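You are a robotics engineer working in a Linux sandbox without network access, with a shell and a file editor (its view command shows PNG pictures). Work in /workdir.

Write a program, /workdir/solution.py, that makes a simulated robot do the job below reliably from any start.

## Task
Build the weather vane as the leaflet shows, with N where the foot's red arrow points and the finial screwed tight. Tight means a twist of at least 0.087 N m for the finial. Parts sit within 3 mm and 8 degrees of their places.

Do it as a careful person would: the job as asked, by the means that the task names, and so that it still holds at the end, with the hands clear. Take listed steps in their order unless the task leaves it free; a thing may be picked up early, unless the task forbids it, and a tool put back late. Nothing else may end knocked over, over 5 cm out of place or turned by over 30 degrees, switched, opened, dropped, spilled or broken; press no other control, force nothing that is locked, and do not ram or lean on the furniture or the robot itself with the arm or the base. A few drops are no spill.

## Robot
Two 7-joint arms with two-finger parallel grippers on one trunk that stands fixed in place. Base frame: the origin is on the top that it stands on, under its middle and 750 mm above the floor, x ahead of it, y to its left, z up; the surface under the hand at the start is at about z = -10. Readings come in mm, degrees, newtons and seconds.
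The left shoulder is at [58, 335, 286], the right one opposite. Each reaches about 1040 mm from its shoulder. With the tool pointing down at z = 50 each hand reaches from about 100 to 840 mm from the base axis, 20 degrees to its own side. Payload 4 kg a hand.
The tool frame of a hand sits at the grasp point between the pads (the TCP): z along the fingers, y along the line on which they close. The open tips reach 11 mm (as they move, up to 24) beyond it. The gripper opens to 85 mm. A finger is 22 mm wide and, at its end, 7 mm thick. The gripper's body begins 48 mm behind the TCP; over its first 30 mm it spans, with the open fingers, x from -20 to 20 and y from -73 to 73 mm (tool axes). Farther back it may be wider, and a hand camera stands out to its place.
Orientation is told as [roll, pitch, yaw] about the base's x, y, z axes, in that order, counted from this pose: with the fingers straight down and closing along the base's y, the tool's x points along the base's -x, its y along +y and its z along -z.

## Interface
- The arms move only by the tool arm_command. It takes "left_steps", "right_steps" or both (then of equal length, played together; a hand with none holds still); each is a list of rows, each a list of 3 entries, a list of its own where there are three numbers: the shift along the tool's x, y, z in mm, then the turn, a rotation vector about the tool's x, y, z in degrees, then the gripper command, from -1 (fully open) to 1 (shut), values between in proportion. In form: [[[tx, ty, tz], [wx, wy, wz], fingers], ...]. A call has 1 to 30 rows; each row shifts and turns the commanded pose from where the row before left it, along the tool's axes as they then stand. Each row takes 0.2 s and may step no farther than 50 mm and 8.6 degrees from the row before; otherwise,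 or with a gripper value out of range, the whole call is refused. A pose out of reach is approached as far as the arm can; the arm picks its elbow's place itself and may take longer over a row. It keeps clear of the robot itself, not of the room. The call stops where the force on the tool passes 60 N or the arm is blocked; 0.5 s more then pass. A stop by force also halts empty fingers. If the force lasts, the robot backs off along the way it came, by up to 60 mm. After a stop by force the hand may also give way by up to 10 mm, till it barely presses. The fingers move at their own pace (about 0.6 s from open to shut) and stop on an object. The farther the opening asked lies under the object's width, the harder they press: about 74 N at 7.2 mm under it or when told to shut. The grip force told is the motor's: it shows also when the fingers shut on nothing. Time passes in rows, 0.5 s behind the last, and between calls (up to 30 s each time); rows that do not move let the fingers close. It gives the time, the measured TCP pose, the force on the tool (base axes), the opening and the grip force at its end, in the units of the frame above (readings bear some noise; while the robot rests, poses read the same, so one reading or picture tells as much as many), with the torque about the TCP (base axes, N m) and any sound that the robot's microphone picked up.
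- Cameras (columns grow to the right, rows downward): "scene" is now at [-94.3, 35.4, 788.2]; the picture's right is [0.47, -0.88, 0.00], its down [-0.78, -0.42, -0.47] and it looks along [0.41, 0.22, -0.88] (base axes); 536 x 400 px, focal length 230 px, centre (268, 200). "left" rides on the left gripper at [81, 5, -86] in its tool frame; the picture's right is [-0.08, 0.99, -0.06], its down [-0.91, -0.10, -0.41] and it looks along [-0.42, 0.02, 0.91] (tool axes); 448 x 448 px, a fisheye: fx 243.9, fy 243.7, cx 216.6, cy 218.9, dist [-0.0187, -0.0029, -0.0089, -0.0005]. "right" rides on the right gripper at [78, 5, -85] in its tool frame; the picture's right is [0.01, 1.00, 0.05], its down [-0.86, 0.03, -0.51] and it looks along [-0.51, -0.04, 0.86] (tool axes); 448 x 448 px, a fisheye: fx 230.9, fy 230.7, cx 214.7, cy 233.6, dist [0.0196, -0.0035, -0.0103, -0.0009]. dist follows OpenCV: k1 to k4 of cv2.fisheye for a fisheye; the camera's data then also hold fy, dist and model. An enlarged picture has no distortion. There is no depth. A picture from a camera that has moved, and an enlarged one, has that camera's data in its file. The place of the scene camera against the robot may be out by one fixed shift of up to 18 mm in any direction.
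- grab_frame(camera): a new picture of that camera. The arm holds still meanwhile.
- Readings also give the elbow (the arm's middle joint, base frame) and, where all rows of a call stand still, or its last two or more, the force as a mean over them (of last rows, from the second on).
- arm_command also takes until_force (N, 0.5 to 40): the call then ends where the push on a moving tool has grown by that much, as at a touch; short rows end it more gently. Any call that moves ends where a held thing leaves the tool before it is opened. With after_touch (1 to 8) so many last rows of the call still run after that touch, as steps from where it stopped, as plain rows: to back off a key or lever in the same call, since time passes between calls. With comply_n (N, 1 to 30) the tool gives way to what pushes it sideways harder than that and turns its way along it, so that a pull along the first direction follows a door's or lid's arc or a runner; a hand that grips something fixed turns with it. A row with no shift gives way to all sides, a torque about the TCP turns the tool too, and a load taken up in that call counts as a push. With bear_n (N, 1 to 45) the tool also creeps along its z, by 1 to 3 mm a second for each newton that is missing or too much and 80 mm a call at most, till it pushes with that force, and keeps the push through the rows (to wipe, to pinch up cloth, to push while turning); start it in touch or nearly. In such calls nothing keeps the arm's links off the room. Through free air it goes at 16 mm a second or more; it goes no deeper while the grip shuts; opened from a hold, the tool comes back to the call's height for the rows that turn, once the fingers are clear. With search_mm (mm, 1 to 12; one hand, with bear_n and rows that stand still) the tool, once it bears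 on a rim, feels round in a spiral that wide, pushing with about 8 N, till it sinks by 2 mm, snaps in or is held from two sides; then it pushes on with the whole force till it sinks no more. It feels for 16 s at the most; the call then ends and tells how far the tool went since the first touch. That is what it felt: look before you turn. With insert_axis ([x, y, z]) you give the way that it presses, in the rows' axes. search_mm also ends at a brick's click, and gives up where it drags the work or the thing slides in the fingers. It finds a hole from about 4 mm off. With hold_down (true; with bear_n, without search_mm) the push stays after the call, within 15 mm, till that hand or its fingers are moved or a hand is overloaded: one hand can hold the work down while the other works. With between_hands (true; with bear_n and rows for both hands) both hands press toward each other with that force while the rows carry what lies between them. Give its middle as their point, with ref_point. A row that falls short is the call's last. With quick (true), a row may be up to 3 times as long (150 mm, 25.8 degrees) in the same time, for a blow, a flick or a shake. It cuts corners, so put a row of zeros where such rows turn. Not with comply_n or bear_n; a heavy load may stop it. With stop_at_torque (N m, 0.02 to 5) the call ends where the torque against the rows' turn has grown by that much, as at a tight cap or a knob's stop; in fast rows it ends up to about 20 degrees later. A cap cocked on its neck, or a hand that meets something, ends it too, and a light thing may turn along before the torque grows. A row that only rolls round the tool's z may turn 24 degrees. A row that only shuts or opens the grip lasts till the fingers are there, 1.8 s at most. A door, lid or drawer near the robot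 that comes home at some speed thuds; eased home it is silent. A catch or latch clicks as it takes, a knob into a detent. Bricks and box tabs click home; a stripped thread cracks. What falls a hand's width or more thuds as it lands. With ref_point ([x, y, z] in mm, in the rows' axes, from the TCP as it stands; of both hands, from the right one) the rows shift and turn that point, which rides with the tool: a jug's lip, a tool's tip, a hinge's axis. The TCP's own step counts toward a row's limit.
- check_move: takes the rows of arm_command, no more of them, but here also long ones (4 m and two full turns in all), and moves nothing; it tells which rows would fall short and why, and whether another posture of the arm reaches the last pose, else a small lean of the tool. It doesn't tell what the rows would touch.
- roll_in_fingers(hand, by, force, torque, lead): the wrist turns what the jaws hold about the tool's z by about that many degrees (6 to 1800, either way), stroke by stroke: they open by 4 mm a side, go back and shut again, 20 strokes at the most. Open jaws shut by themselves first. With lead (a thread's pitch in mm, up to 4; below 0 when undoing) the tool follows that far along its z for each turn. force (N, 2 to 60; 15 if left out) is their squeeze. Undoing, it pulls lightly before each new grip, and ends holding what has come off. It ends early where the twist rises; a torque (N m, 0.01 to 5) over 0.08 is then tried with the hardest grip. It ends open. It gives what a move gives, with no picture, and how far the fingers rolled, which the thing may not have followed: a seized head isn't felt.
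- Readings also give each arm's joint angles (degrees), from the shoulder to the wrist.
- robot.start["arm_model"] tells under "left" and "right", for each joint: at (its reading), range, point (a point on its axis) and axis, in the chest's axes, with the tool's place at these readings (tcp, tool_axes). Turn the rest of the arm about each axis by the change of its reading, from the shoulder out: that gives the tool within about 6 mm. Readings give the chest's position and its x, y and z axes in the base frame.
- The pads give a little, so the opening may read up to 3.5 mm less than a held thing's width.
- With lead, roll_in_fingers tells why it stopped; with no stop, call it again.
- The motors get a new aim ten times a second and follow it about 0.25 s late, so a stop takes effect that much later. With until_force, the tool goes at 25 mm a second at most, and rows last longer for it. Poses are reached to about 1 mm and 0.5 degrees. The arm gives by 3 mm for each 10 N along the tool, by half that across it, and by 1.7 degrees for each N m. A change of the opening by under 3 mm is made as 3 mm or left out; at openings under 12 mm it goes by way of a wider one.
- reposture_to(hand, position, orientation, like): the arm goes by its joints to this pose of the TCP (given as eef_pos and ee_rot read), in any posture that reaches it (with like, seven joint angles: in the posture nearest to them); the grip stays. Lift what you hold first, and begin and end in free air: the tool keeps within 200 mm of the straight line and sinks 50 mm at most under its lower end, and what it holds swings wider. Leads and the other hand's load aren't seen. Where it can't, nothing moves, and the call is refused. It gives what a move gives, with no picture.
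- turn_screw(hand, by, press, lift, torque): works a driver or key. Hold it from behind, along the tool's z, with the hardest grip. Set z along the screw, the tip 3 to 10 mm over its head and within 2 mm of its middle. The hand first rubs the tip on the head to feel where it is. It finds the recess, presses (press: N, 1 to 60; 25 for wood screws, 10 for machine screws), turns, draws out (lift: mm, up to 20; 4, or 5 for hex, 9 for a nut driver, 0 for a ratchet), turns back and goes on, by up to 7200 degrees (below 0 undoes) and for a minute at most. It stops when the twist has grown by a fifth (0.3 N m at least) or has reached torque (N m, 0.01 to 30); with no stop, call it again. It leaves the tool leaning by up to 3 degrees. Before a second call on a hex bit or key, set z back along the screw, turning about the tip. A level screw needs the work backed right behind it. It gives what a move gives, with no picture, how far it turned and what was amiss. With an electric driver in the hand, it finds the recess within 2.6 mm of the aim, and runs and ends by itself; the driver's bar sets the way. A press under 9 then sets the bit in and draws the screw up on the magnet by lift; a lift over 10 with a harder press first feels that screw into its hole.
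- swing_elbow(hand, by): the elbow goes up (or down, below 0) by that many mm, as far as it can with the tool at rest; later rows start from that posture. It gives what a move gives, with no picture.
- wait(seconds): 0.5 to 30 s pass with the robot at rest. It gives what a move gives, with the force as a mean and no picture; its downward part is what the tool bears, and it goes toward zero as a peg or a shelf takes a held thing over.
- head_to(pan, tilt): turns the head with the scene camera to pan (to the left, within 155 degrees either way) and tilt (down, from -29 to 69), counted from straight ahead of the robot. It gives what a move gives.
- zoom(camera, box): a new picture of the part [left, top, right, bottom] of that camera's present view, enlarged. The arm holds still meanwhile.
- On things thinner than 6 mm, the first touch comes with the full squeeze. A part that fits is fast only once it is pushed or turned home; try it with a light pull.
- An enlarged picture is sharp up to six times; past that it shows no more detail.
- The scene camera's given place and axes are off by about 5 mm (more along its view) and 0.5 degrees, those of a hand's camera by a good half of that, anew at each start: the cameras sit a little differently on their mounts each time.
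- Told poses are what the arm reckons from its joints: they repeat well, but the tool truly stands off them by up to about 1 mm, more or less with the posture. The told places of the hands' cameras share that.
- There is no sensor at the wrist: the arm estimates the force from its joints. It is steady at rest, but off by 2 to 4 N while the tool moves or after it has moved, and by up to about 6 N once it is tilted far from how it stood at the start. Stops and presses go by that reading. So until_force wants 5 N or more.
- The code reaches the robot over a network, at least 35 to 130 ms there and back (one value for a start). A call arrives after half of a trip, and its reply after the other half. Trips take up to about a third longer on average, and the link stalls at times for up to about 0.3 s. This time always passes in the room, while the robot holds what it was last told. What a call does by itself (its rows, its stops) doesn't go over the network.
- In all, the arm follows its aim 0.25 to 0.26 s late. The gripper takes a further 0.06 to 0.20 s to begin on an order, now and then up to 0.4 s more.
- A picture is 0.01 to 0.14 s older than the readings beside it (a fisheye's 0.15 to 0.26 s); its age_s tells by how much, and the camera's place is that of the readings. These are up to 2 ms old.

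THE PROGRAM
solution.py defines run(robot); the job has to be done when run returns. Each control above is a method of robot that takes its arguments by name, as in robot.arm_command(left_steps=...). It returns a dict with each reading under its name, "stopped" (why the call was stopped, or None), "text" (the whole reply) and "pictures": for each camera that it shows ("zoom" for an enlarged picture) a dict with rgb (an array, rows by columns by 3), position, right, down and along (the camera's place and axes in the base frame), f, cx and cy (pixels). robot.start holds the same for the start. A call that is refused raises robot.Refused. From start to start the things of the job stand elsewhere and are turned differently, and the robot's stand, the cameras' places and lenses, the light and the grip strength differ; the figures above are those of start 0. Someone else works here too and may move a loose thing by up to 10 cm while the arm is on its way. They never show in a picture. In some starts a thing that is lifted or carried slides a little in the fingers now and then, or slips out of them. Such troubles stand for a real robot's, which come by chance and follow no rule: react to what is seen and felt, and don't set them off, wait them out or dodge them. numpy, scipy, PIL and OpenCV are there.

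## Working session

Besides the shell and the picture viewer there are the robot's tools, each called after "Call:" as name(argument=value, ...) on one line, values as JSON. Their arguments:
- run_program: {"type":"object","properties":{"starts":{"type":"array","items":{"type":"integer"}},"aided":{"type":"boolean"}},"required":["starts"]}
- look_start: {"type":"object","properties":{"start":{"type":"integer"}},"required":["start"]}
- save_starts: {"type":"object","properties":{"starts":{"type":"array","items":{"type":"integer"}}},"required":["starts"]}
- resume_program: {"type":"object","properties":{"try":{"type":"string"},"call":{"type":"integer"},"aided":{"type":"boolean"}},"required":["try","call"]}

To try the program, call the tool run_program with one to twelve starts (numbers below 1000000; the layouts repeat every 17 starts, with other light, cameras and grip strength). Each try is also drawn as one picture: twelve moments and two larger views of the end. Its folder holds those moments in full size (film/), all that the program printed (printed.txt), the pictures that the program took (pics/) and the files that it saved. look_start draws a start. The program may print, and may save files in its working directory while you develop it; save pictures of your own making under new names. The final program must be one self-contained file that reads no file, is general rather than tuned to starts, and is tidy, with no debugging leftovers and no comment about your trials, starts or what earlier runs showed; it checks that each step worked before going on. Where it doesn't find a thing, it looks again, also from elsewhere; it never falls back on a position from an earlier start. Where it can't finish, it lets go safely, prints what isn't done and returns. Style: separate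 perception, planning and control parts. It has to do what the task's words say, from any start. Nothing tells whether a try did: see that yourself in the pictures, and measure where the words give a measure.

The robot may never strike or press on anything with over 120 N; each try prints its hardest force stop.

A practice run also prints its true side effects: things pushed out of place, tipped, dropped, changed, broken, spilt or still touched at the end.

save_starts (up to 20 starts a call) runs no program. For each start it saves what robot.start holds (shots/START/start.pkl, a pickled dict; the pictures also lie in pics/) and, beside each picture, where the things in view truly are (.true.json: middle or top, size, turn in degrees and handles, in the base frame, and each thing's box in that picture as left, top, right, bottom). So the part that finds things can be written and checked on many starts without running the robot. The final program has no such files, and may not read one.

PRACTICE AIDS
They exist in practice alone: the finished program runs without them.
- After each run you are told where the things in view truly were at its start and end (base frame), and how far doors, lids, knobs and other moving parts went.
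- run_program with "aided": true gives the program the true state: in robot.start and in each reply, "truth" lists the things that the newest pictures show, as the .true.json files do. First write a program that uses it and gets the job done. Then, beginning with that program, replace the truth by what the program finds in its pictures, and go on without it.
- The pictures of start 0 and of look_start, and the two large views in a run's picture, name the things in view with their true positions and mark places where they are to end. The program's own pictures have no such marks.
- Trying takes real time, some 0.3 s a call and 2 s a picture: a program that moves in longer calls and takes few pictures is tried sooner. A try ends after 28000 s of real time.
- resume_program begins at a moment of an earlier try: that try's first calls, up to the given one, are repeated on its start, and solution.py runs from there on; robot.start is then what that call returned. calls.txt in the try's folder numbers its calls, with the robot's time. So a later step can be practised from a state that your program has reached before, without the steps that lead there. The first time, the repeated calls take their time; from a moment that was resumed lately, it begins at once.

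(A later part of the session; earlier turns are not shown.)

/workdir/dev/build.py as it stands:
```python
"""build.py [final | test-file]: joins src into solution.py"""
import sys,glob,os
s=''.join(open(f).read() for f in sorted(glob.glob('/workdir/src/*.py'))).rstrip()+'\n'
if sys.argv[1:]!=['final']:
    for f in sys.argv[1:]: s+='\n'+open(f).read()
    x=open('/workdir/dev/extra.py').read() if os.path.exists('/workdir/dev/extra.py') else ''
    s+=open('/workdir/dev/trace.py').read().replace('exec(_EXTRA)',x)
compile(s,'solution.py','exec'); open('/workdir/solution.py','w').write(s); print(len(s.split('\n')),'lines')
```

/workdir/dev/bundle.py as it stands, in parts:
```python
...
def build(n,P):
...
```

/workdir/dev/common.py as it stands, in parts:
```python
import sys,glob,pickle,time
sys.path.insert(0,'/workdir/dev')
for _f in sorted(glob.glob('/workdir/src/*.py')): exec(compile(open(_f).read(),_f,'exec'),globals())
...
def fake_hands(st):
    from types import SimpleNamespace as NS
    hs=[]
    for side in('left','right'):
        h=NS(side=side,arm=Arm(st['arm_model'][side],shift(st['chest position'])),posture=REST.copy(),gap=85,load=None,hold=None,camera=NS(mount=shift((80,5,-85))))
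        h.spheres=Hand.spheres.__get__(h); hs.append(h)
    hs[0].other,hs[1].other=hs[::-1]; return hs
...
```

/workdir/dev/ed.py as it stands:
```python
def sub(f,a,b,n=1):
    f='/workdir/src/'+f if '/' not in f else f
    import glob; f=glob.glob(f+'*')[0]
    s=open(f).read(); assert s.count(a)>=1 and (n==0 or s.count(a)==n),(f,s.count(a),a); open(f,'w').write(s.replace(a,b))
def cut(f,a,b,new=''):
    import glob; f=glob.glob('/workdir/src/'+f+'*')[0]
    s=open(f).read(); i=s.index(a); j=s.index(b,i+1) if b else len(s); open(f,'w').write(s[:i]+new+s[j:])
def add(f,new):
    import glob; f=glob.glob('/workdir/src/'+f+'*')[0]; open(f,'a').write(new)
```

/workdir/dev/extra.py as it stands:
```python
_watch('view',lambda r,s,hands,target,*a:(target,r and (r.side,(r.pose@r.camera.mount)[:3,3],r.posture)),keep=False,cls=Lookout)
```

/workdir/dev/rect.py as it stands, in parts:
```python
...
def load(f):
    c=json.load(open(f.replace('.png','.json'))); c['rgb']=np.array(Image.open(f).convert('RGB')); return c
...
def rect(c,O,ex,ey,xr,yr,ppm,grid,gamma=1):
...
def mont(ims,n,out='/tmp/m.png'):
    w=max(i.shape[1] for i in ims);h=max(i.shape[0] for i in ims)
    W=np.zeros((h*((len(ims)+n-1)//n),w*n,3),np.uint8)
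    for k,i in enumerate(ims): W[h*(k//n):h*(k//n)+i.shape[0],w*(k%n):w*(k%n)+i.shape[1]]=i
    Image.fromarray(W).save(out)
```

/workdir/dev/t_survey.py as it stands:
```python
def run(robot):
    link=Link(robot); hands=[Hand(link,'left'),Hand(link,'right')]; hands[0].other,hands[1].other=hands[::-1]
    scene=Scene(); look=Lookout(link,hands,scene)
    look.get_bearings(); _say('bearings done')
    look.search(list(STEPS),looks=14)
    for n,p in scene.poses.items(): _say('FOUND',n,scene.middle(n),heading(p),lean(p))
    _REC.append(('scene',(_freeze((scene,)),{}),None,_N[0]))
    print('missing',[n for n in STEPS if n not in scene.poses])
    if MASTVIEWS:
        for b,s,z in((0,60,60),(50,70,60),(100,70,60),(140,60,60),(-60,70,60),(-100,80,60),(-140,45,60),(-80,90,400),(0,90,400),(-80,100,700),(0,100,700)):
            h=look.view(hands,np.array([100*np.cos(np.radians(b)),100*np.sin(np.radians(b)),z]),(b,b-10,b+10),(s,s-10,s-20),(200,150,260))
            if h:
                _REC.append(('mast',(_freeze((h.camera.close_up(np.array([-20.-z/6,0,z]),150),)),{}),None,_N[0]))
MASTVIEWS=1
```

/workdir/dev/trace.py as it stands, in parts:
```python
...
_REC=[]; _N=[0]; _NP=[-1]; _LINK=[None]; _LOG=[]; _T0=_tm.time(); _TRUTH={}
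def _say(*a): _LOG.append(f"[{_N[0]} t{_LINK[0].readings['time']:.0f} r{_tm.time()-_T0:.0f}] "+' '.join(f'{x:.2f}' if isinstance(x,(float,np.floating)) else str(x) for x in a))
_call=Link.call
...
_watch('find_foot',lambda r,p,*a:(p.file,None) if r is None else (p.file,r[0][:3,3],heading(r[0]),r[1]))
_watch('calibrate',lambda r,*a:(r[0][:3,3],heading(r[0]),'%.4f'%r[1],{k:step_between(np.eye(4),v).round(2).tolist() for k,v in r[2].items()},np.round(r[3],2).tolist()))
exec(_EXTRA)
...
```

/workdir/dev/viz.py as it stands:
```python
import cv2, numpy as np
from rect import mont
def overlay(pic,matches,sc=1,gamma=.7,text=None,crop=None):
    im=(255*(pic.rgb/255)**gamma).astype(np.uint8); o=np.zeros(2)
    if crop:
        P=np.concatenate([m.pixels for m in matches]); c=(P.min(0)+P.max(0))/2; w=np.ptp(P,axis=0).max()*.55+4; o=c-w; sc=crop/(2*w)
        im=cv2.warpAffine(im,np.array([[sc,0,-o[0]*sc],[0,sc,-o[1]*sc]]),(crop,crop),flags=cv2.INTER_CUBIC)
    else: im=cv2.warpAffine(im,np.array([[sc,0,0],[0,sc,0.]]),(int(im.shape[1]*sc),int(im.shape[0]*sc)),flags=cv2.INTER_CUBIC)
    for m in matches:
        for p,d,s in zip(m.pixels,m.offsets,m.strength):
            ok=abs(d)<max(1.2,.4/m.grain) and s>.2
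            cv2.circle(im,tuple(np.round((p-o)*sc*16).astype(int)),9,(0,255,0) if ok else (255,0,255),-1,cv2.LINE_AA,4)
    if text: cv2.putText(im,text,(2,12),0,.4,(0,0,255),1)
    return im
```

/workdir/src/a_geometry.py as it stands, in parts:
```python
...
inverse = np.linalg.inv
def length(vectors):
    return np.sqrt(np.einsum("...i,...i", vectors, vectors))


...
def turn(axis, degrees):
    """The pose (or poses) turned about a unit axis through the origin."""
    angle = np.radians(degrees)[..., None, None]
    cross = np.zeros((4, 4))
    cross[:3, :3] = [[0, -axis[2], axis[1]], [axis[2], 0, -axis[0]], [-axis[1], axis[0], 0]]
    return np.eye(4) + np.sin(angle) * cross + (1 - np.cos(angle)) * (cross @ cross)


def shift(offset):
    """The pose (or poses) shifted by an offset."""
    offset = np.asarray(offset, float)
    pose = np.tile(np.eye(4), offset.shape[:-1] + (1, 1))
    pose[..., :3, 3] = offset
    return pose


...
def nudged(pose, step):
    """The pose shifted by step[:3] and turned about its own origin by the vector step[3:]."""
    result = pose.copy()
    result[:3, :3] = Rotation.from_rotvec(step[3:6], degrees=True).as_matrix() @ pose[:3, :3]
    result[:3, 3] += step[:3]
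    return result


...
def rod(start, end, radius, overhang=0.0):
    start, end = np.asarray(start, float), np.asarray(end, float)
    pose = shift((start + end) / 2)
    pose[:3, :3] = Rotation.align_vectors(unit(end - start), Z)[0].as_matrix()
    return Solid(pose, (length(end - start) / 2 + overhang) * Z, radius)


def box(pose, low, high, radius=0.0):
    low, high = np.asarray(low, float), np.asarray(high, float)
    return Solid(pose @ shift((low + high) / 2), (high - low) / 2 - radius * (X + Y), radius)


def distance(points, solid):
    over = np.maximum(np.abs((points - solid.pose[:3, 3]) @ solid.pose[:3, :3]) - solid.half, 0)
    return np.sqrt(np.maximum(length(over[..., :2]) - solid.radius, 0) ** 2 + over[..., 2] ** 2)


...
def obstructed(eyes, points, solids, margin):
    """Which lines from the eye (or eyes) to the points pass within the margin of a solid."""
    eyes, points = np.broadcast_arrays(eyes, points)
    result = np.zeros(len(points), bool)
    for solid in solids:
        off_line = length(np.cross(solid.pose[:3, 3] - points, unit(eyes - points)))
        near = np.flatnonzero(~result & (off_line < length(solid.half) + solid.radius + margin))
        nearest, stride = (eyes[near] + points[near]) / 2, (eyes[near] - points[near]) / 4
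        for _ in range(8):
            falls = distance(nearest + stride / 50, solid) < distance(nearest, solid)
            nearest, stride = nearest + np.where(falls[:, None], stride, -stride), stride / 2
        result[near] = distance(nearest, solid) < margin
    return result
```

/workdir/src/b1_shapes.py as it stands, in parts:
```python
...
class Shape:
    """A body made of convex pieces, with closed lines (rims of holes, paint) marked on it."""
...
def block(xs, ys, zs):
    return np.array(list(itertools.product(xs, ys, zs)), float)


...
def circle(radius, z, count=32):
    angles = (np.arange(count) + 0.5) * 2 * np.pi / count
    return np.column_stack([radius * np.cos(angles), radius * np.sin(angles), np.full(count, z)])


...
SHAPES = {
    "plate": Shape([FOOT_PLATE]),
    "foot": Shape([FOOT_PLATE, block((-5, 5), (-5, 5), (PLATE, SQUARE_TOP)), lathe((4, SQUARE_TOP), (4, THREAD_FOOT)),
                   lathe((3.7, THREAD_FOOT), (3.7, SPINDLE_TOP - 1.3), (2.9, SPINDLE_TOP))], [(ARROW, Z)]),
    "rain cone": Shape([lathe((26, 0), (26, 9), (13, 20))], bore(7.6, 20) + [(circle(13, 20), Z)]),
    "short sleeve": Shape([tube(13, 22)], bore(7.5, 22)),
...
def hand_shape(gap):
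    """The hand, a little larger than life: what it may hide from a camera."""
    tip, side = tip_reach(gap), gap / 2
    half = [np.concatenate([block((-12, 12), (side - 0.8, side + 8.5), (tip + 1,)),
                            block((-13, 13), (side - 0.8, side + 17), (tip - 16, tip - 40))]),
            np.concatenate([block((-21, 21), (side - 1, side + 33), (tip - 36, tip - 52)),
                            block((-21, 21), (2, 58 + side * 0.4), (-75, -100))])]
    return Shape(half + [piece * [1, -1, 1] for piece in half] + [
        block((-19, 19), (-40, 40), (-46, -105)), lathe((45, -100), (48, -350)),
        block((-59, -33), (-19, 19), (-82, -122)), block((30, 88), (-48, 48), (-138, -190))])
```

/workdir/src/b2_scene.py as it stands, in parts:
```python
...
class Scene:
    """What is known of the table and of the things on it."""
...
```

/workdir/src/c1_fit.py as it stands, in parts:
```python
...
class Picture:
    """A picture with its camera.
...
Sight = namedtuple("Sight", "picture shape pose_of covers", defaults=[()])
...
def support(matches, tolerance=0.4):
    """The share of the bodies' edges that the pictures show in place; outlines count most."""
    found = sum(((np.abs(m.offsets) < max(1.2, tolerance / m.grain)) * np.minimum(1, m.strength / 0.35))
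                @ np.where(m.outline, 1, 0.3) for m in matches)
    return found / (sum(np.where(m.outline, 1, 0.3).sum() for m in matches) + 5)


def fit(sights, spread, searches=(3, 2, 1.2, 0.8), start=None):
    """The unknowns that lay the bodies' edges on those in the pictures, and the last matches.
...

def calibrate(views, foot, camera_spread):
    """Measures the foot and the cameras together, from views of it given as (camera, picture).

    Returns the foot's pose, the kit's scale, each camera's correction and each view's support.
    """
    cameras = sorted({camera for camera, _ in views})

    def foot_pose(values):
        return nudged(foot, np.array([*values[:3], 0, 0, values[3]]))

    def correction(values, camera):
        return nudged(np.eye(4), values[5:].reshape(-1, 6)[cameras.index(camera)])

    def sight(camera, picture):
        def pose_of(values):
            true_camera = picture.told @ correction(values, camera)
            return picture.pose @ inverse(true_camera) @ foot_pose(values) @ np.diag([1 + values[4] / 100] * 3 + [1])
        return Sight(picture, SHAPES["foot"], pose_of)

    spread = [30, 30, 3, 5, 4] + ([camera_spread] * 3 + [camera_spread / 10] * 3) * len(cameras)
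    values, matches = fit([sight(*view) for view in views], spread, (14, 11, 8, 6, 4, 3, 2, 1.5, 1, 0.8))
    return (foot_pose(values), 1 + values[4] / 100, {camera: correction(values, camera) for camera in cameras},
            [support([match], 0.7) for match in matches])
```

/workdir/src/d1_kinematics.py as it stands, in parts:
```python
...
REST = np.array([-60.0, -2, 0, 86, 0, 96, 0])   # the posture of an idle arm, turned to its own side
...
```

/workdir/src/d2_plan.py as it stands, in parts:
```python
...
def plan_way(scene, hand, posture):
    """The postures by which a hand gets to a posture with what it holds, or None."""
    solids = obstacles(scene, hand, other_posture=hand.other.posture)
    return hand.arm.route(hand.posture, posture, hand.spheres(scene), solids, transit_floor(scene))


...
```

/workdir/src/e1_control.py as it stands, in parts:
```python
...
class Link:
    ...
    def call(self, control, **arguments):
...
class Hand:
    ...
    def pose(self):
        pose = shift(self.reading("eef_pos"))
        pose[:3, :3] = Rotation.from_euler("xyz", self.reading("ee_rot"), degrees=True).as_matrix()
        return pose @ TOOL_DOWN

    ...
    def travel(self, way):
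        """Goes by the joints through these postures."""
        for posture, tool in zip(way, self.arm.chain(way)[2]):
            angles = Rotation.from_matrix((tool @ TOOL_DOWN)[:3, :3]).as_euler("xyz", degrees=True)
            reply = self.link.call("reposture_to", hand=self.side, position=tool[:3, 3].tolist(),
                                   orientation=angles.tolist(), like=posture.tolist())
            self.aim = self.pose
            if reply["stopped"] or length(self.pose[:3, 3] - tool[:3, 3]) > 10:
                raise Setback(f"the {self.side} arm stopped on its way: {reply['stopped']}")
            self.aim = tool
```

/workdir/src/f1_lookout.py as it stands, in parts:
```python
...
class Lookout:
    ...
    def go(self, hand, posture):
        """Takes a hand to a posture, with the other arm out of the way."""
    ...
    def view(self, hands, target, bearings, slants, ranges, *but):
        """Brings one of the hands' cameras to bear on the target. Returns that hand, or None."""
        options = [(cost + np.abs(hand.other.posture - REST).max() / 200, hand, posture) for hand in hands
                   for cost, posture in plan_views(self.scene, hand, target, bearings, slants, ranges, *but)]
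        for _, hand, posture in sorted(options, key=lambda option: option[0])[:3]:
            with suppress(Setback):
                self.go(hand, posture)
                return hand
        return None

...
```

View /tmp/m.png

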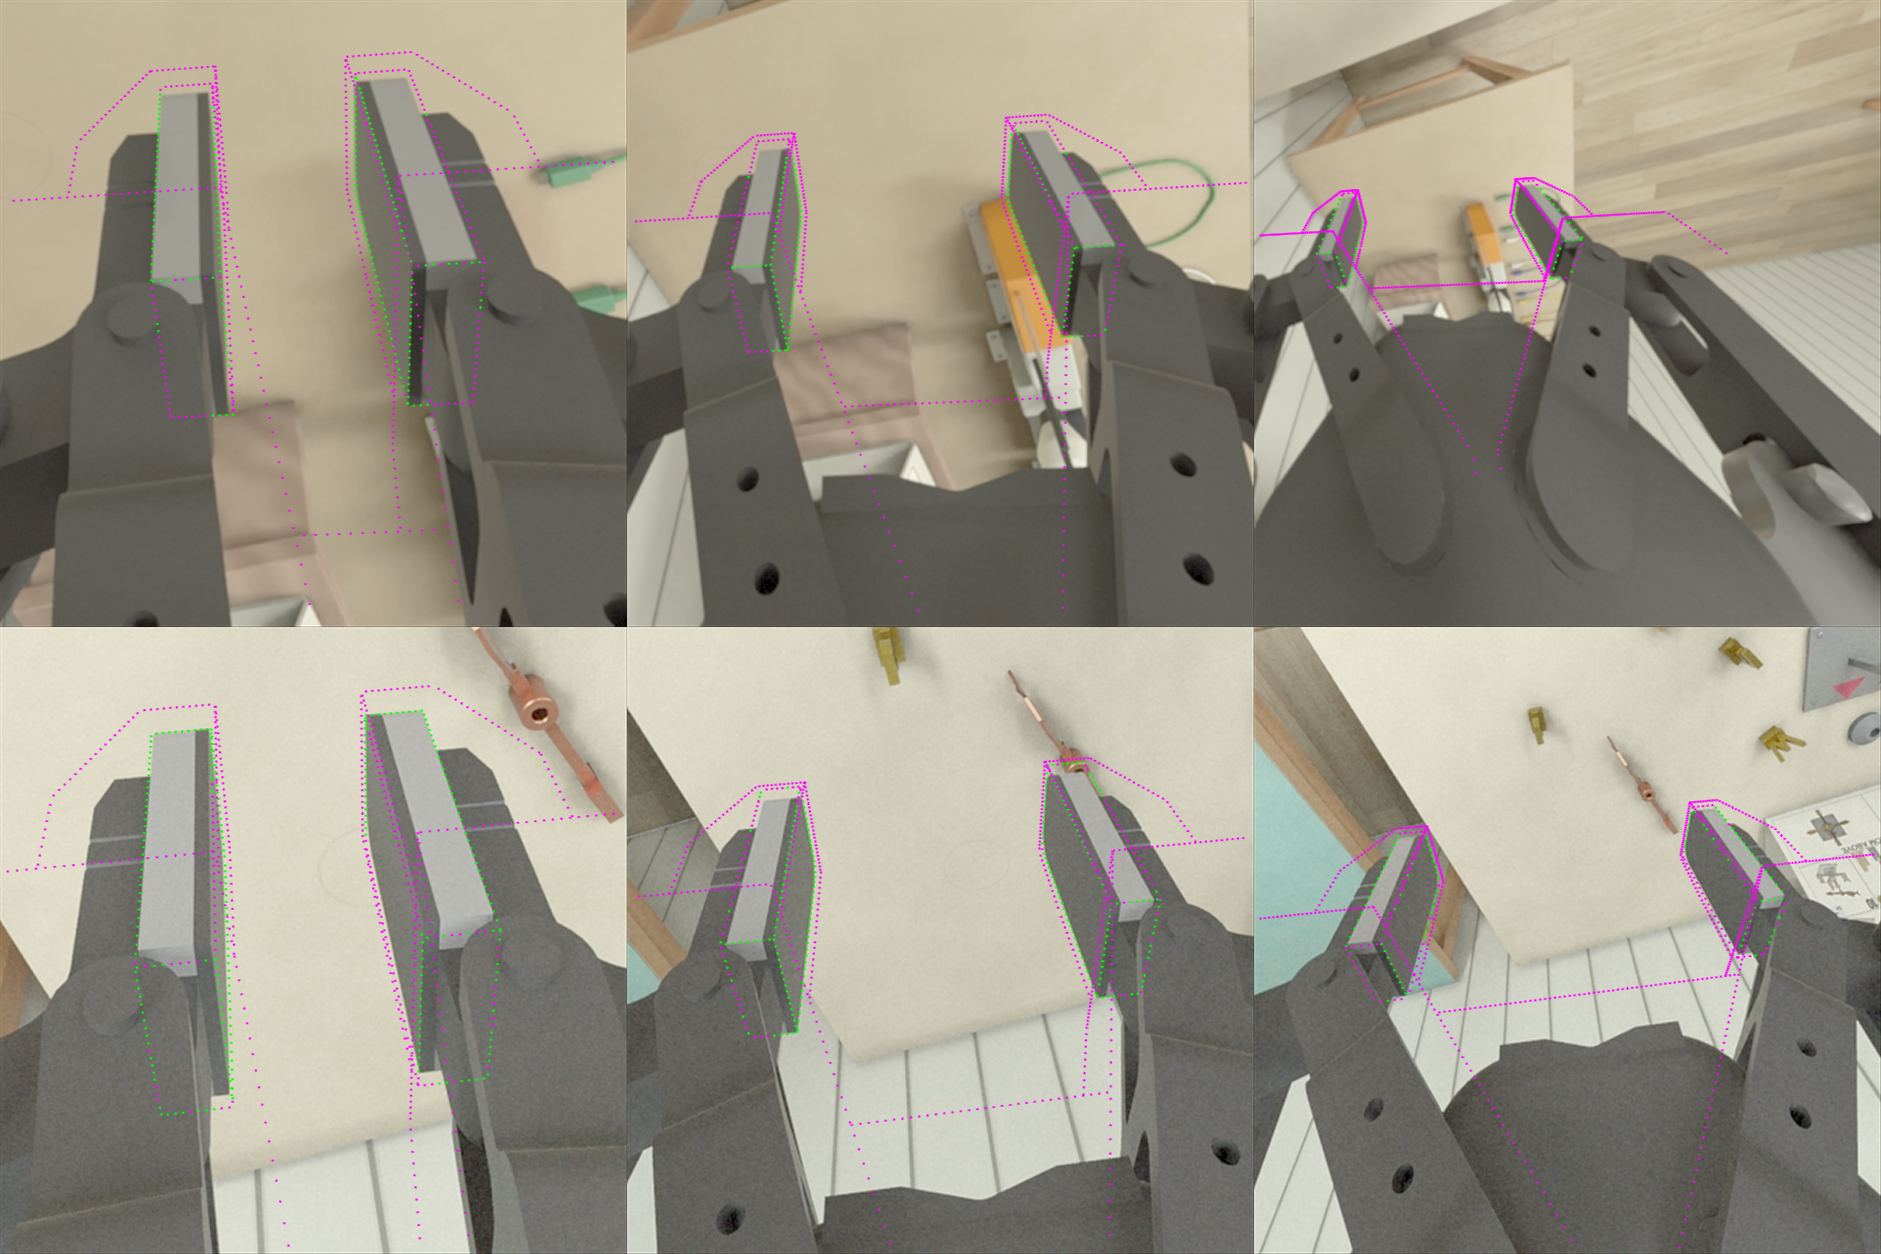

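View /tmp/m2.png

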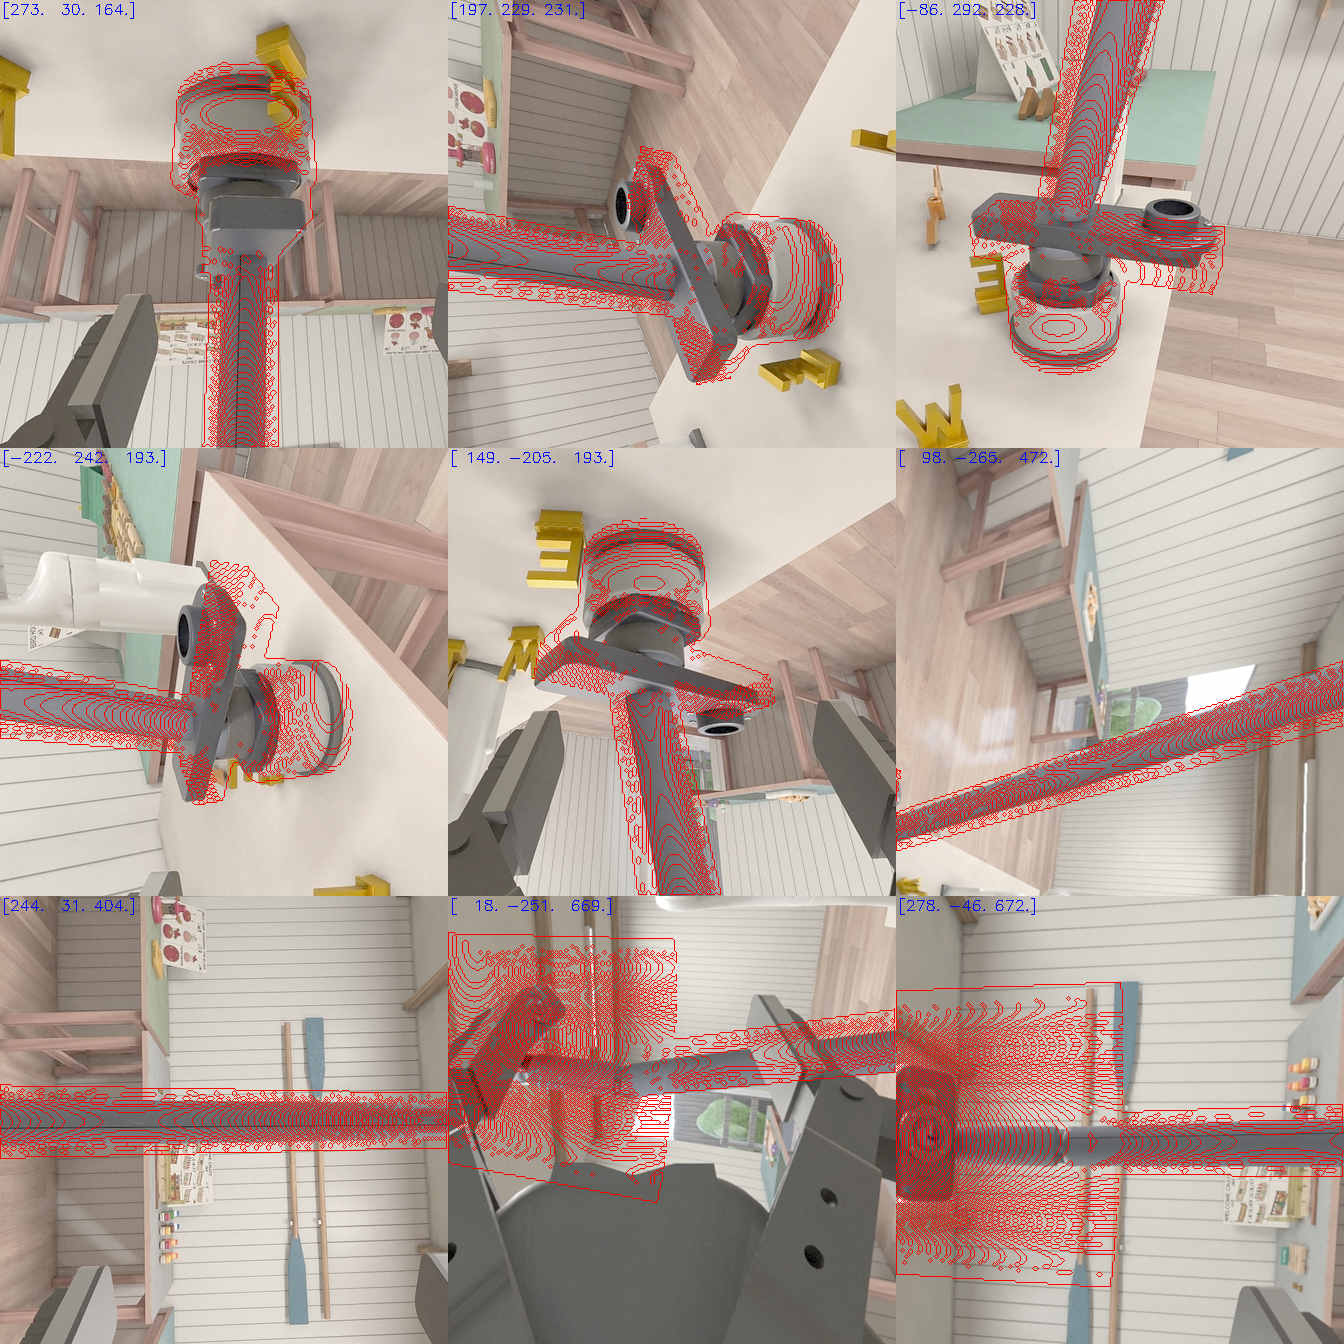

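```bash
cd /workdir && python3 - <<'E'
import sys; sys.path.insert(0,'/workdir/dev')
from ed import *
cut('a_','        for _ in range(8):','    return result','''        for _ in range(8):
            gap = distance(nearest, solid)
            result[near] |= gap < margin
            falls = distance(nearest + stride / 50, solid) < gap
            nearest, stride = nearest + np.where(falls[:, None], stride, -stride), stride / 2
''')
cut('b1','    half = [np.concatenate([block((-12, 12)',None,'''    knuckle = [(x, y + dy, z + dz) for x in (-20, 20) for y, z in ((12.7, -77), (side + 7.8, tip - 45))
               for dy, dz, _ in circle(7, 0, 8)]
    half = [np.concatenate([block((-11.7, 11.7), (side - 0.7, side + 8.3), (tip, tip - 39)),
                            block((-9, 9), (side + 15,), (tip - 12, tip - 45))]), np.array(knuckle),
            np.concatenate([block((-15, 15), (side + 8, side + 34), (tip - 41, tip - 52)),
                            block((-15, 15), (20, 58 + side * 0.4), (-75, -100))])]
    return Shape(half + [piece * [1, -1, 1] for piece in half] + [
        block((-19, 19), (-40, 40), (-51, -105)), block((-38, 38), (-38, 38), (-66, -150))])


''')
E
cat > /tmp/t.py <<'E'
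import sys; sys.path.insert(0,'/workdir/dev')
from common import *
from rect import *
F=sorted(f for f in glob.glob('runs/011_start8/pics/*.png') if '000_' not in f)[-9:]
ims=[]
C={'l':[-0.74,2.57,-4.54,-0.04,0.14,0.37],'r':[0.28,5.76,2.16,-0.1,0.01,-0.04]}
def cam(i):
    c=load(F[i]); p=Picture(c,nudged(np.eye(4),np.array(C['lllllrlrr'[i]]))); c['position']=p.eye; c['right'],c['down'],c['along']=p.pose[:3,:3].T; return c
ims=[rect(cam(2),(0,25,0),X,Z,(-140,120),(-30,170),2.4,20,.5),rect(cam(4),(0,-25,0),X,Z,(-140,120),(-30,170),2.4,20,.5),rect(cam(0),(68,0,0),Y,Z,(-130,130),(-30,170),2.4,20,.5),
 rect(cam(2),(0,0,0),X,Z,(-140,120),(-30,170),2.4,20,.5),rect(cam(7),(0,0,0),X,Z,(-260,0),(670,870),2.4,20,.5),rect(cam(8),(-100,0,0),Y,Z,(-130,130),(670,870),2.4,20,.5)]
mont(ims,3)
E
python3 /tmp/t.py
```

```text
(no output)
```

View /tmp/m.png

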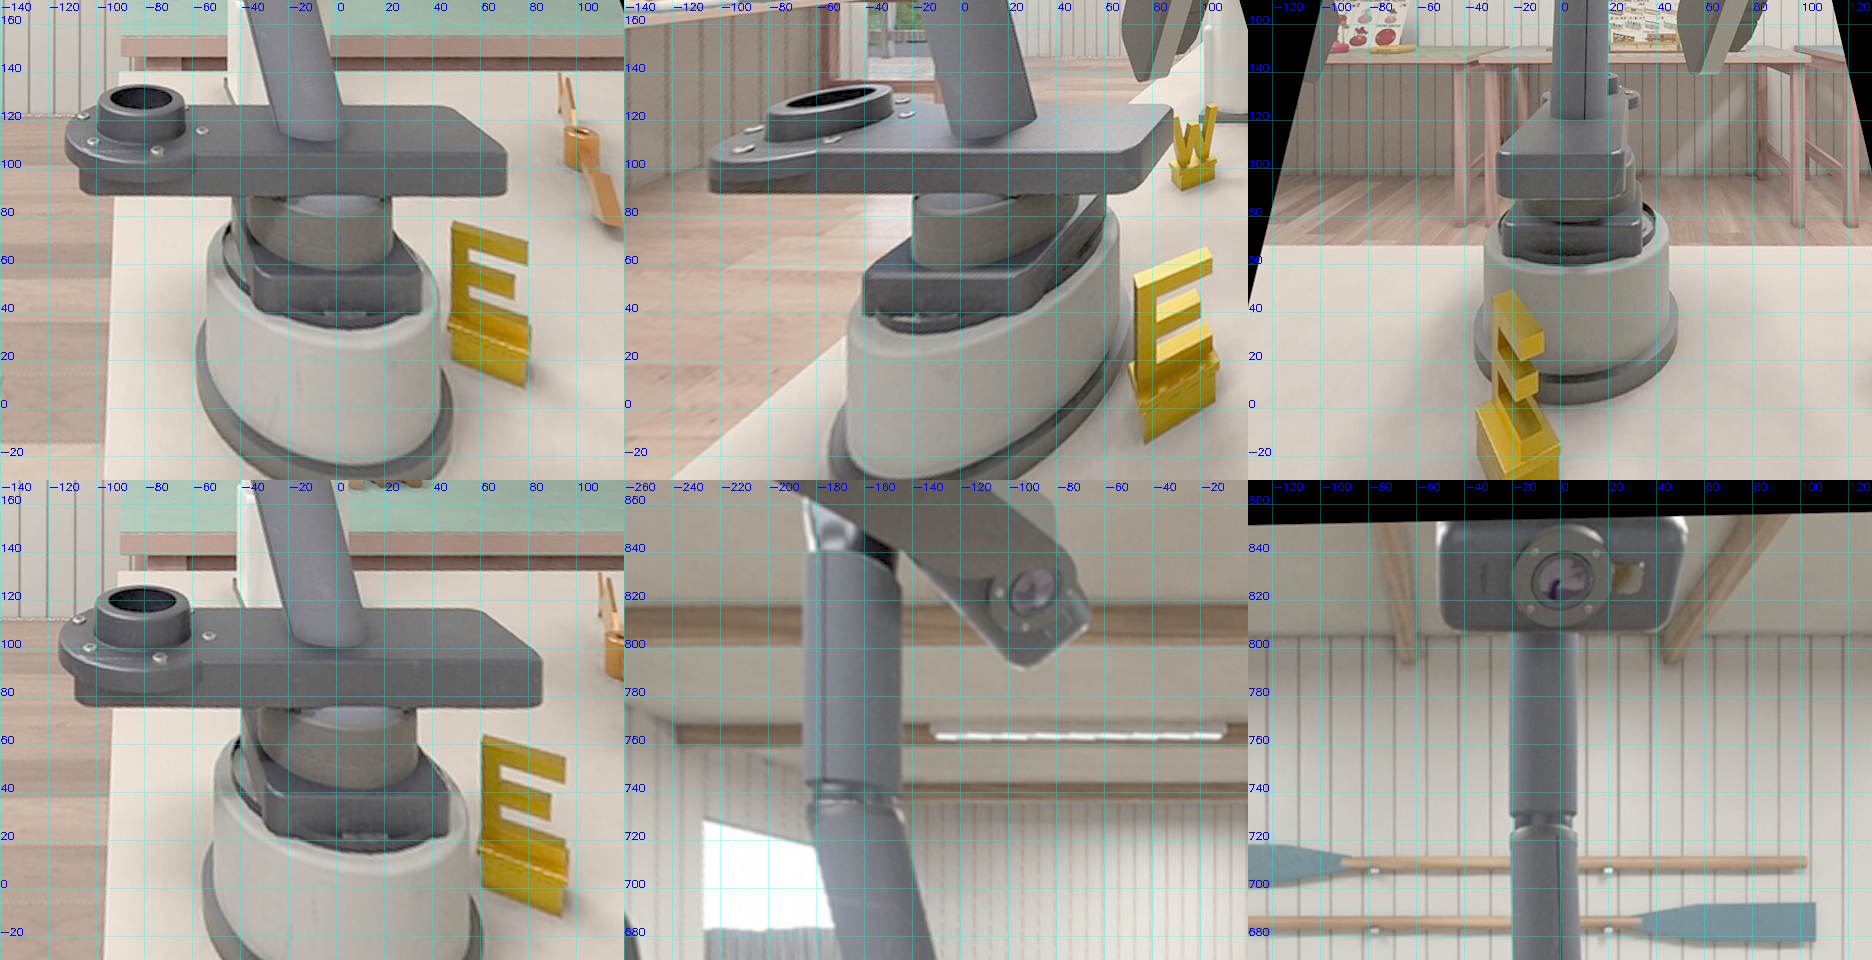

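```bash
cd /workdir && python3 - <<'E'
import sys; sys.path.insert(0,'/workdir/dev')
from ed import *
cut('b2','MAST =','WALL','''MAST = [rod((0, 0, -20), (0, 0, 71), 50), rod((0, 0, 71), (0, 0, 88), 33), box(np.eye(4), (-107, -27, 87), (71, 27, 108), 4),
        rod((-80, 0, 95), (-80, 0, 126), 35), rod((0, 0, 107), (-163, 0, 735), 20), rod((-150, 0, 740), (-150, 0, 950), 105)]
''')
cut('c1','def calibrate',None,'''def calibrate(views, foot, camera_spread):
    """Measures the foot and the cameras together, from views of it given as (camera, picture).

    Returns the foot's pose, the kit's scale, each camera's correction and each view's support.
    The unknowns are the foot's place, heading and scale, six for each camera and a small shift for each view.
    """
    cameras = sorted({camera for camera, _ in views})

    def foot_pose(values):
        return shift(values[:3]) @ foot @ turn(Z, values[3])

    def correction(values, camera):
        return nudged(np.eye(4), values[5 + 6 * cameras.index(camera):])

    def sight(index, camera, picture):
        def pose_of(values):
            true_camera = shift(values[::-1][3 * index:][:3]) @ picture.told @ correction(values, camera)
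            return picture.pose @ inverse(true_camera) @ foot_pose(values) @ np.diag([1 + values[4] / 100] * 3 + [1])
        return Sight(picture, SHAPES["foot"], pose_of)

    spread = np.concatenate([(30, 30, 3, 5, 4), np.tile((1, 1, 1, 0.1, 0.1, 0.1), len(cameras)) * camera_spread,
                             np.full(3 * len(views), 0.1 * camera_spread)])
    values, matches = fit([sight(i, *view) for i, view in enumerate(views)], spread, (14, 11, 8, 6, 4, 3, 2, 1.5, 1, 0.8))
    OFFS[:]=[values[::-1][:3*len(views)].reshape(-1,3)]  #DBG
    return (foot_pose(values), 1 + values[4] / 100, {camera: correction(values, camera) for camera in cameras},
            [support([match], 0.6) for match in matches])
OFFS=[]  #DBG


''')
sub('f1','''                self.go(hand, posture)
                return hand''','''                self.go(hand, posture)
                hand.settle()
                return hand''')
add('e1','''    def settle(self):
        """Lets the arm come to rest, so that a picture and the readings agree."""
        self.link.call("wait", seconds=0.5)


''')
sub('e1','''            self.aim = tool


''','''            self.aim = tool

''')
sub('/workdir/dev/trace.py',"np.round(r[3],2).tolist()))","np.round(r[3],2).tolist(),'offs',length(OFFS[0])))")
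sub('/workdir/dev/trace.py',"else str(x) for x in a))","else ' '.join(str(x).replace('array','').split()) for x in a))")
sub('/workdir/dev/t_survey.py',"MASTVIEWS=1","MASTVIEWS=0")
sub('/workdir/dev/t_survey.py',"looks=14","looks=8")
sub('/workdir/dev/build.py',"compile(","else: s='\\n'.join(l for l in s.split('\\n') if '#DBG' not in l)\ncompile(")
E
python3 dev/build.py dev/t_survey.py
```

```text
1300 lines
```

Call:
run_program(starts=[8,1,9,4])

```text
start 8: the program ran to its end; ended at 156 s after 91 calls; force stops 0; side effects: none; picture: runs/012_start8/film.png
truly, at the start (base frame, mm): rain cone middle [20.0, 672.0, 2.0], turned -152.0 degrees; short sleeve middle [267.0, 641.0, 3.0], turned -19.0 degrees; compass cross middle [375.0, 463.0, 5.0], turned -14.0 degrees; copper ball middle [370.0, 733.0, 7.0], turned -163.0 degrees; long sleeve middle [213.0, 619.0, 12.0], turned -132.0 degrees; bearing ring middle [233.0, 526.0, -4.0], turned 2.0 degrees; fish vane middle [265.0, -207.0, 15.0], turned 117.0 degrees; north letter middle [97.0, 248.0, 21.0], turned 111.0 degrees; east letter middle [85.0, -14.0, 21.0], turned 34.0 degrees; south letter middle [419.0, 41.0, 21.0], turned -88.0 degrees; west letter middle [42.0, 165.0, 21.0], turned 40.0 degrees; finial middle [333.0, 101.0, 2.0], turned 131.0 degrees; leaflet middle [603.0, 205.0, 132.0], turned -94.0 degrees
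truly, at the end (base frame, mm): rain cone middle [20.0, 672.0, 2.0], turned -152.0 degrees; short sleeve middle [267.0, 641.0, 3.0], turned -19.0 degrees; compass cross middle [375.0, 463.0, 5.0], turned -14.0 degrees; copper ball middle [370.0, 733.0, 7.0], turned -163.0 degrees; long sleeve middle [213.0, 619.0, 12.0], turned -132.0 degrees; bearing ring middle [233.0, 526.0, -4.0], turned 2.0 degrees; fish vane middle [265.0, -207.0, 15.0], turned 117.0 degrees; north letter middle [97.0, 248.0, 21.0], turned 111.0 degrees; east letter middle [85.0, -14.0, 21.0], turned 34.0 degrees; south letter middle [419.0, 41.0, 21.0], turned -88.0 degrees; west letter middle [42.0, 165.0, 21.0], turned 40.0 degrees; finial middle [333.0, 101.0, 2.0], turned 131.0 degrees; leaflet middle [603.0, 205.0, 132.0], turned -94.0 degrees
missing []
setbacks 0 [91 t156 r128] FOUND S [

start 1: the program ran to its end; ended at 13 s after 5 calls; force stops 1, the hardest at 64 N; side effects: none; picture: runs/012_start1/film.png
truly, at the start (base frame, mm): rain cone middle [234.0, 320.0, 6.0], turned 47.0 degrees; short sleeve middle [495.0, 223.0, 7.0], turned -38.0 degrees; compass cross middle [576.0, 352.0, 9.0], turned -114.0 degrees; copper ball middle [670.0, 672.0, 11.0], turned 164.0 degrees; long sleeve middle [450.0, 135.0, 16.0], turned -127.0 degrees; bearing ring middle [543.0, 611.0, 0.0], turned 10.0 degrees; fish vane middle [325.0, 85.0, 19.0], turned 158.0 degrees; north letter middle [225.0, 186.0, 25.0], turned 74.0 degrees; east letter middle [331.0, 358.0, 25.0], turned 50.0 degrees; south letter middle [145.0, 281.0, 25.0], turned -146.0 degrees; west letter middle [84.0, -178.0, 25.0], turned -148.0 degrees; finial middle [102.0, 179.0, 6.0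], turned -131.0 degrees; leaflet middle [597.0, -18.0, 128.0], turned -139.0 degrees
truly, at the end (base frame, mm): rain cone middle [234.0, 320.0, 6.0], turned 47.0 degrees; short sleeve middle [495.0, 223.0, 7.0], turned -38.0 degrees; compass cross middle [576.0, 352.0, 9.0], turned -114.0 degrees; copper ball middle [670.0, 672.0, 11.0], turned 164.0 degrees; long sleeve middle [450.0, 135.0, 16.0], turned -127.0 degrees; bearing ring middle [543.0, 611.0, 0.0], turned 10.0 degrees; fish vane middle [325.0, 85.0, 19.0], turned 158.0 degrees; north letter middle [225.0, 186.0, 25.0], turned 74.0 degrees; east letter middle [331.0, 358.0, 25.0], turned 50.0 degrees; south letter middle [145.0, 281.0, 25.0], turned -146.0 degrees; west letter middle [84.0, -178.0, 25.0], turned -148.0 degrees; finial middle [102.0, 179.0, 6.0], turned -131.0 degrees; leaflet middle [597.0, -18.0, 128.0], turned -139.0 degrees
CRASH ion.py", line 1098, in park
    hand.travel(way)
    ~~~~~~~~~~~^^^^^
  File "solution.py", line 1066, in travel
    raise Setback(f"the {self.side} arm stopped on its way: {reply['stopped']}")
<run_path>.Setback: the right arm stopped on its way: stopped (right hand): the force on the tool passed its limit at 64 N (the readings are from after the stop); the commanded pose is now the measured one

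setbacks 1 [5 t13 r9] CRASH Traceba

start 9: the program ran to its end; ended at 13 s after 5 calls; force stops 1, the hardest at 65 N; side effects: none; picture: runs/012_start9/film.png
truly, at the start (base frame, mm): rain cone middle [410.0, 513.0, 3.0], turned -172.0 degrees; short sleeve middle [-9.0, 240.0, 4.0], turned 147.0 degrees; compass cross middle [336.0, 218.0, 6.0], turned -19.0 degrees; copper ball middle [220.0, 605.0, 8.0], turned -46.0 degrees; long sleeve middle [106.0, 448.0, 13.0], turned -150.0 degrees; bearing ring middle [487.0, 357.0, -2.0], turned 161.0 degrees; fish vane middle [160.0, -16.0, 16.0], turned -142.0 degrees; north letter middle [-153.0, 90.0, 21.0], turned 7.0 degrees; east letter middle [20.0, -168.0, 21.0], turned 2.0 degrees; south letter middle [128.0, -141.0, 21.0], turned 113.0 degrees; west letter middle [310.0, 32.0, 21.0], turned 148.0 degrees; finial middle [-117.0, -162.0, 4.0], turned -111.0 degrees; leaflet middle [531.0, -4.0, 122.0], turned -112.0 degrees
truly, at the end (base frame, mm): rain cone middle [410.0, 513.0, 3.0], turned -172.0 degrees; short sleeve middle [-9.0, 240.0, 4.0], turned 147.0 degrees; compass cross middle [336.0, 218.0, 6.0], turned -19.0 degrees; copper ball middle [220.0, 605.0, 8.0], turned -46.0 degrees; long sleeve middle [106.0, 448.0, 13.0], turned -150.0 degrees; bearing ring middle [487.0, 357.0, -2.0], turned 161.0 degrees; fish vane middle [160.0, -16.0, 16.0], turned -142.0 degrees; north letter middle [-153.0, 90.0, 21.0], turned 7.0 degrees; east letter middle [20.0, -168.0, 21.0], turned 2.0 degrees; south letter middle [128.0, -141.0, 21.0], turned 113.0 degrees; west letter middle [310.0, 32.0, 21.0], turned 148.0 degrees; finial middle [-117.0, -162.0, 4.0],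 turned -111.0 degrees; leaflet middle [531.0, -4.0, 122.0], turned -112.0 degrees
CRASH ion.py", line 1098, in park
    hand.travel(way)
    ~~~~~~~~~~~^^^^^
  File "solution.py", line 1066, in travel
    raise Setback(f"the {self.side} arm stopped on its way: {reply['stopped']}")
<run_path>.Setback: the right arm stopped on its way: stopped (right hand): the force on the tool passed its limit at 65 N (the readings are from after the stop); the commanded pose is now the measured one

setbacks 1 [5 t13 r9] CRASH Traceba

start 4: the program ran to its end; ended at 176 s after 107 calls; force stops 0; side effects: none; picture: runs/012_start4/film.png
truly, at the start (base frame, mm): rain cone middle [140.0, -184.0, 5.0], turned -114.0 degrees; short sleeve middle [222.0, -36.0, 6.0], turned 76.0 degrees; compass cross middle [520.0, 261.0, 8.0], turned 132.0 degrees; copper ball middle [242.0, 379.0, 10.0], turned -131.0 degrees; long sleeve middle [471.0, -106.0, 16.0], turned 4.0 degrees; bearing ring middle [41.0, 234.0, 0.0], turned -5.0 degrees; fish vane middle [420.0, -352.0, 19.0], turned 135.0 degrees; north letter middle [341.0, -471.0, 24.0], turned -3.0 degrees; east letter middle [380.0, -524.0, 24.0], turned -49.0 degrees; south letter middle [241.0, -258.0, 24.0], turned 115.0 degrees; west letter middle [280.0, -382.0, 24.0], turned 94.0 degrees; finial middle [304.0, -563.0, 6.0], turned 101.0 degrees; leaflet middle [638.0, -243.0, 122.0], turned -92.0 degrees
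truly, at the end (base frame, mm): rain cone middle [140.0, -184.0, 5.0], turned -114.0 degrees; short sleeve middle [222.0, -36.0, 6.0], turned 76.0 degrees; compass cross middle [520.0, 261.0, 8.0], turned 132.0 degrees; copper ball middle [242.0, 379.0, 10.0], turned -131.0 degrees; long sleeve middle [471.0, -106.0, 16.0], turned 4.0 degrees; bearing ring middle [41.0, 234.0, 0.0], turned -5.0 degrees; fish vane middle [420.0, -352.0, 19.0], turned 135.0 degrees; north letter middle [341.0, -471.0, 24.0], turned -3.0 degrees; east letter middle [380.0, -524.0, 24.0], turned -49.0 degrees; south letter middle [241.0, -258.0, 24.0], turned 115.0 degrees; west letter middle [280.0, -382.0, 24.0], turned 94.0 degrees; finial middle [304.0, -563.0, 6.0], turned 101.0 degrees; leaflet middle [638.0, -243.0, 122.0], turned -92.0 degrees
missing []
setbacks 0 [107 t176 r142] FOUND N
```

```bash
cd /workdir; grep -h calibrate runs/01[2-5]*/log.txt
```

```text
[60 t125 r79] calibrate#16 1.2s [ 326.8 -153.1 -4.3] -84.25 1.0634 {'left': [1.02, -1.34, 0.73, -0.33, 0.23, 0.13], 'right': [-3.6, 2.23, -4.81, -0.15, 0.16, 0.1]} [0.89, 0.75, 0.84, 0.77, 0.96, 0.95, 0.95, 0.96, 0.77, 0.73, 0.85, 0.97, 0.95, 0.73] offs [0.1 0.1 0.1 0.2 0.2 0.2 0.3 0.5 0.2 0.1 0.1 0.1 0.5 0.2]
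[53 t116 r77] calibrate#16 1.2s [266.3 265.9 -6.5] -90.31 1.0493 {'left': [-0.73, 2.26, -5.27, -0.12, 0.14, 0.37], 'right': [1.05, 4.6, 2.97, -0.18, -0.11, 0.0]} [0.89, 0.65, 0.71, 0.72, 0.97, 0.97, 0.8, 0.91, 0.75, 0.66, 0.82, 0.96, 0.98, 0.92] offs [0.1 0.1 0.2 0.1 0.2 0.1 0.1 0.1 0.1 0.1 0.1 0.2 0.1 0.1]
```

```bash
cd /workdir && ls runs/012_start1/film; cat runs/012_start1/log.txt | head -3; python3 - <<'E'
import sys; sys.path.insert(0,'/workdir/dev')
from common import *
for s in (1,9):
    st=pickle.load(open(f'shots/{s}/start.pkl','rb')); print([(st[h+'_eef_pos'],st[h+'_joint angles']) for h in('left','right')])
    hs=fake_hands(st); h=hs[1]; h.posture=np.array(st['right_joint angles']); print(plan_way(Scene(),h,REST))
E
```

```text
00_0s.png
01_0s.png
02_0s.png
03_0s.png
04_0s.png
05_0s.png
06_9s.png
07_9s.png
08_9s.png
09_9s.png
10_13s.png
11_13s.png
[5 t13 r9] STOP reposture_to stopped (right hand): the force on the tool passed its limit at 64 N (the readings are from after the stop); the commanded pose is now the measured one
[5 t13 r9] SETBACK the right arm stopped on its way: stopped (right hand): the force on the tool passed its limit at 64 N (the readings are from after the stop); the commanded pose is now the measured one
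[5 t13 r9] CRASH Traceback (most recent call last): File "solution.py", line 1295, in run try: _run(robot) ~~~~^^^^^^^ File "solution.py", line 1225, in run look.get_bearings(); _say('bearings done') ~~~~~~~~~~~~~~~~~^^ File "solution.py", line 1115, in get_bearings self.park(hand) ~~~~~~~~~^^^^^^ File "solution.py", line 1098, in park hand.travel(way) ~~~~~~~~~~~^^^^^ File "solution.py", line 1066, in travel raise Setback(f"the {self.side} arm stopped on its way: {reply['stopped']}") <run_path>.Setback: the right arm stopped on its way: stopped (right hand): the force on the tool passed its limit at 64 N (the readings are from after the stop); the commanded pose is now the measured one
[([348.4, 417.2, 416.6], [-17.1, -1.7, -0.1, 88.1, 0.0, 93.6, -162.9]), ([457.4, 48.5, 361.7], [41.0, 34.4, -5.6, 48.9, 3.2, 96.8, 134.7])]
[[-60.  -2.   0.  86.   0.  96.   0.]]
[([317.7, 441.1, 432.6], [-42.0, -4.0, -16.5, 87.2, -1.2, 96.7, -154.5]), ([368.5, 74.4, 343.8], [53.6, 27.5, 1.9, 63.5, -0.9, 89.0, 128.1])]
[[-60.  -2.   0.  86.   0.  96.   0.]]
```

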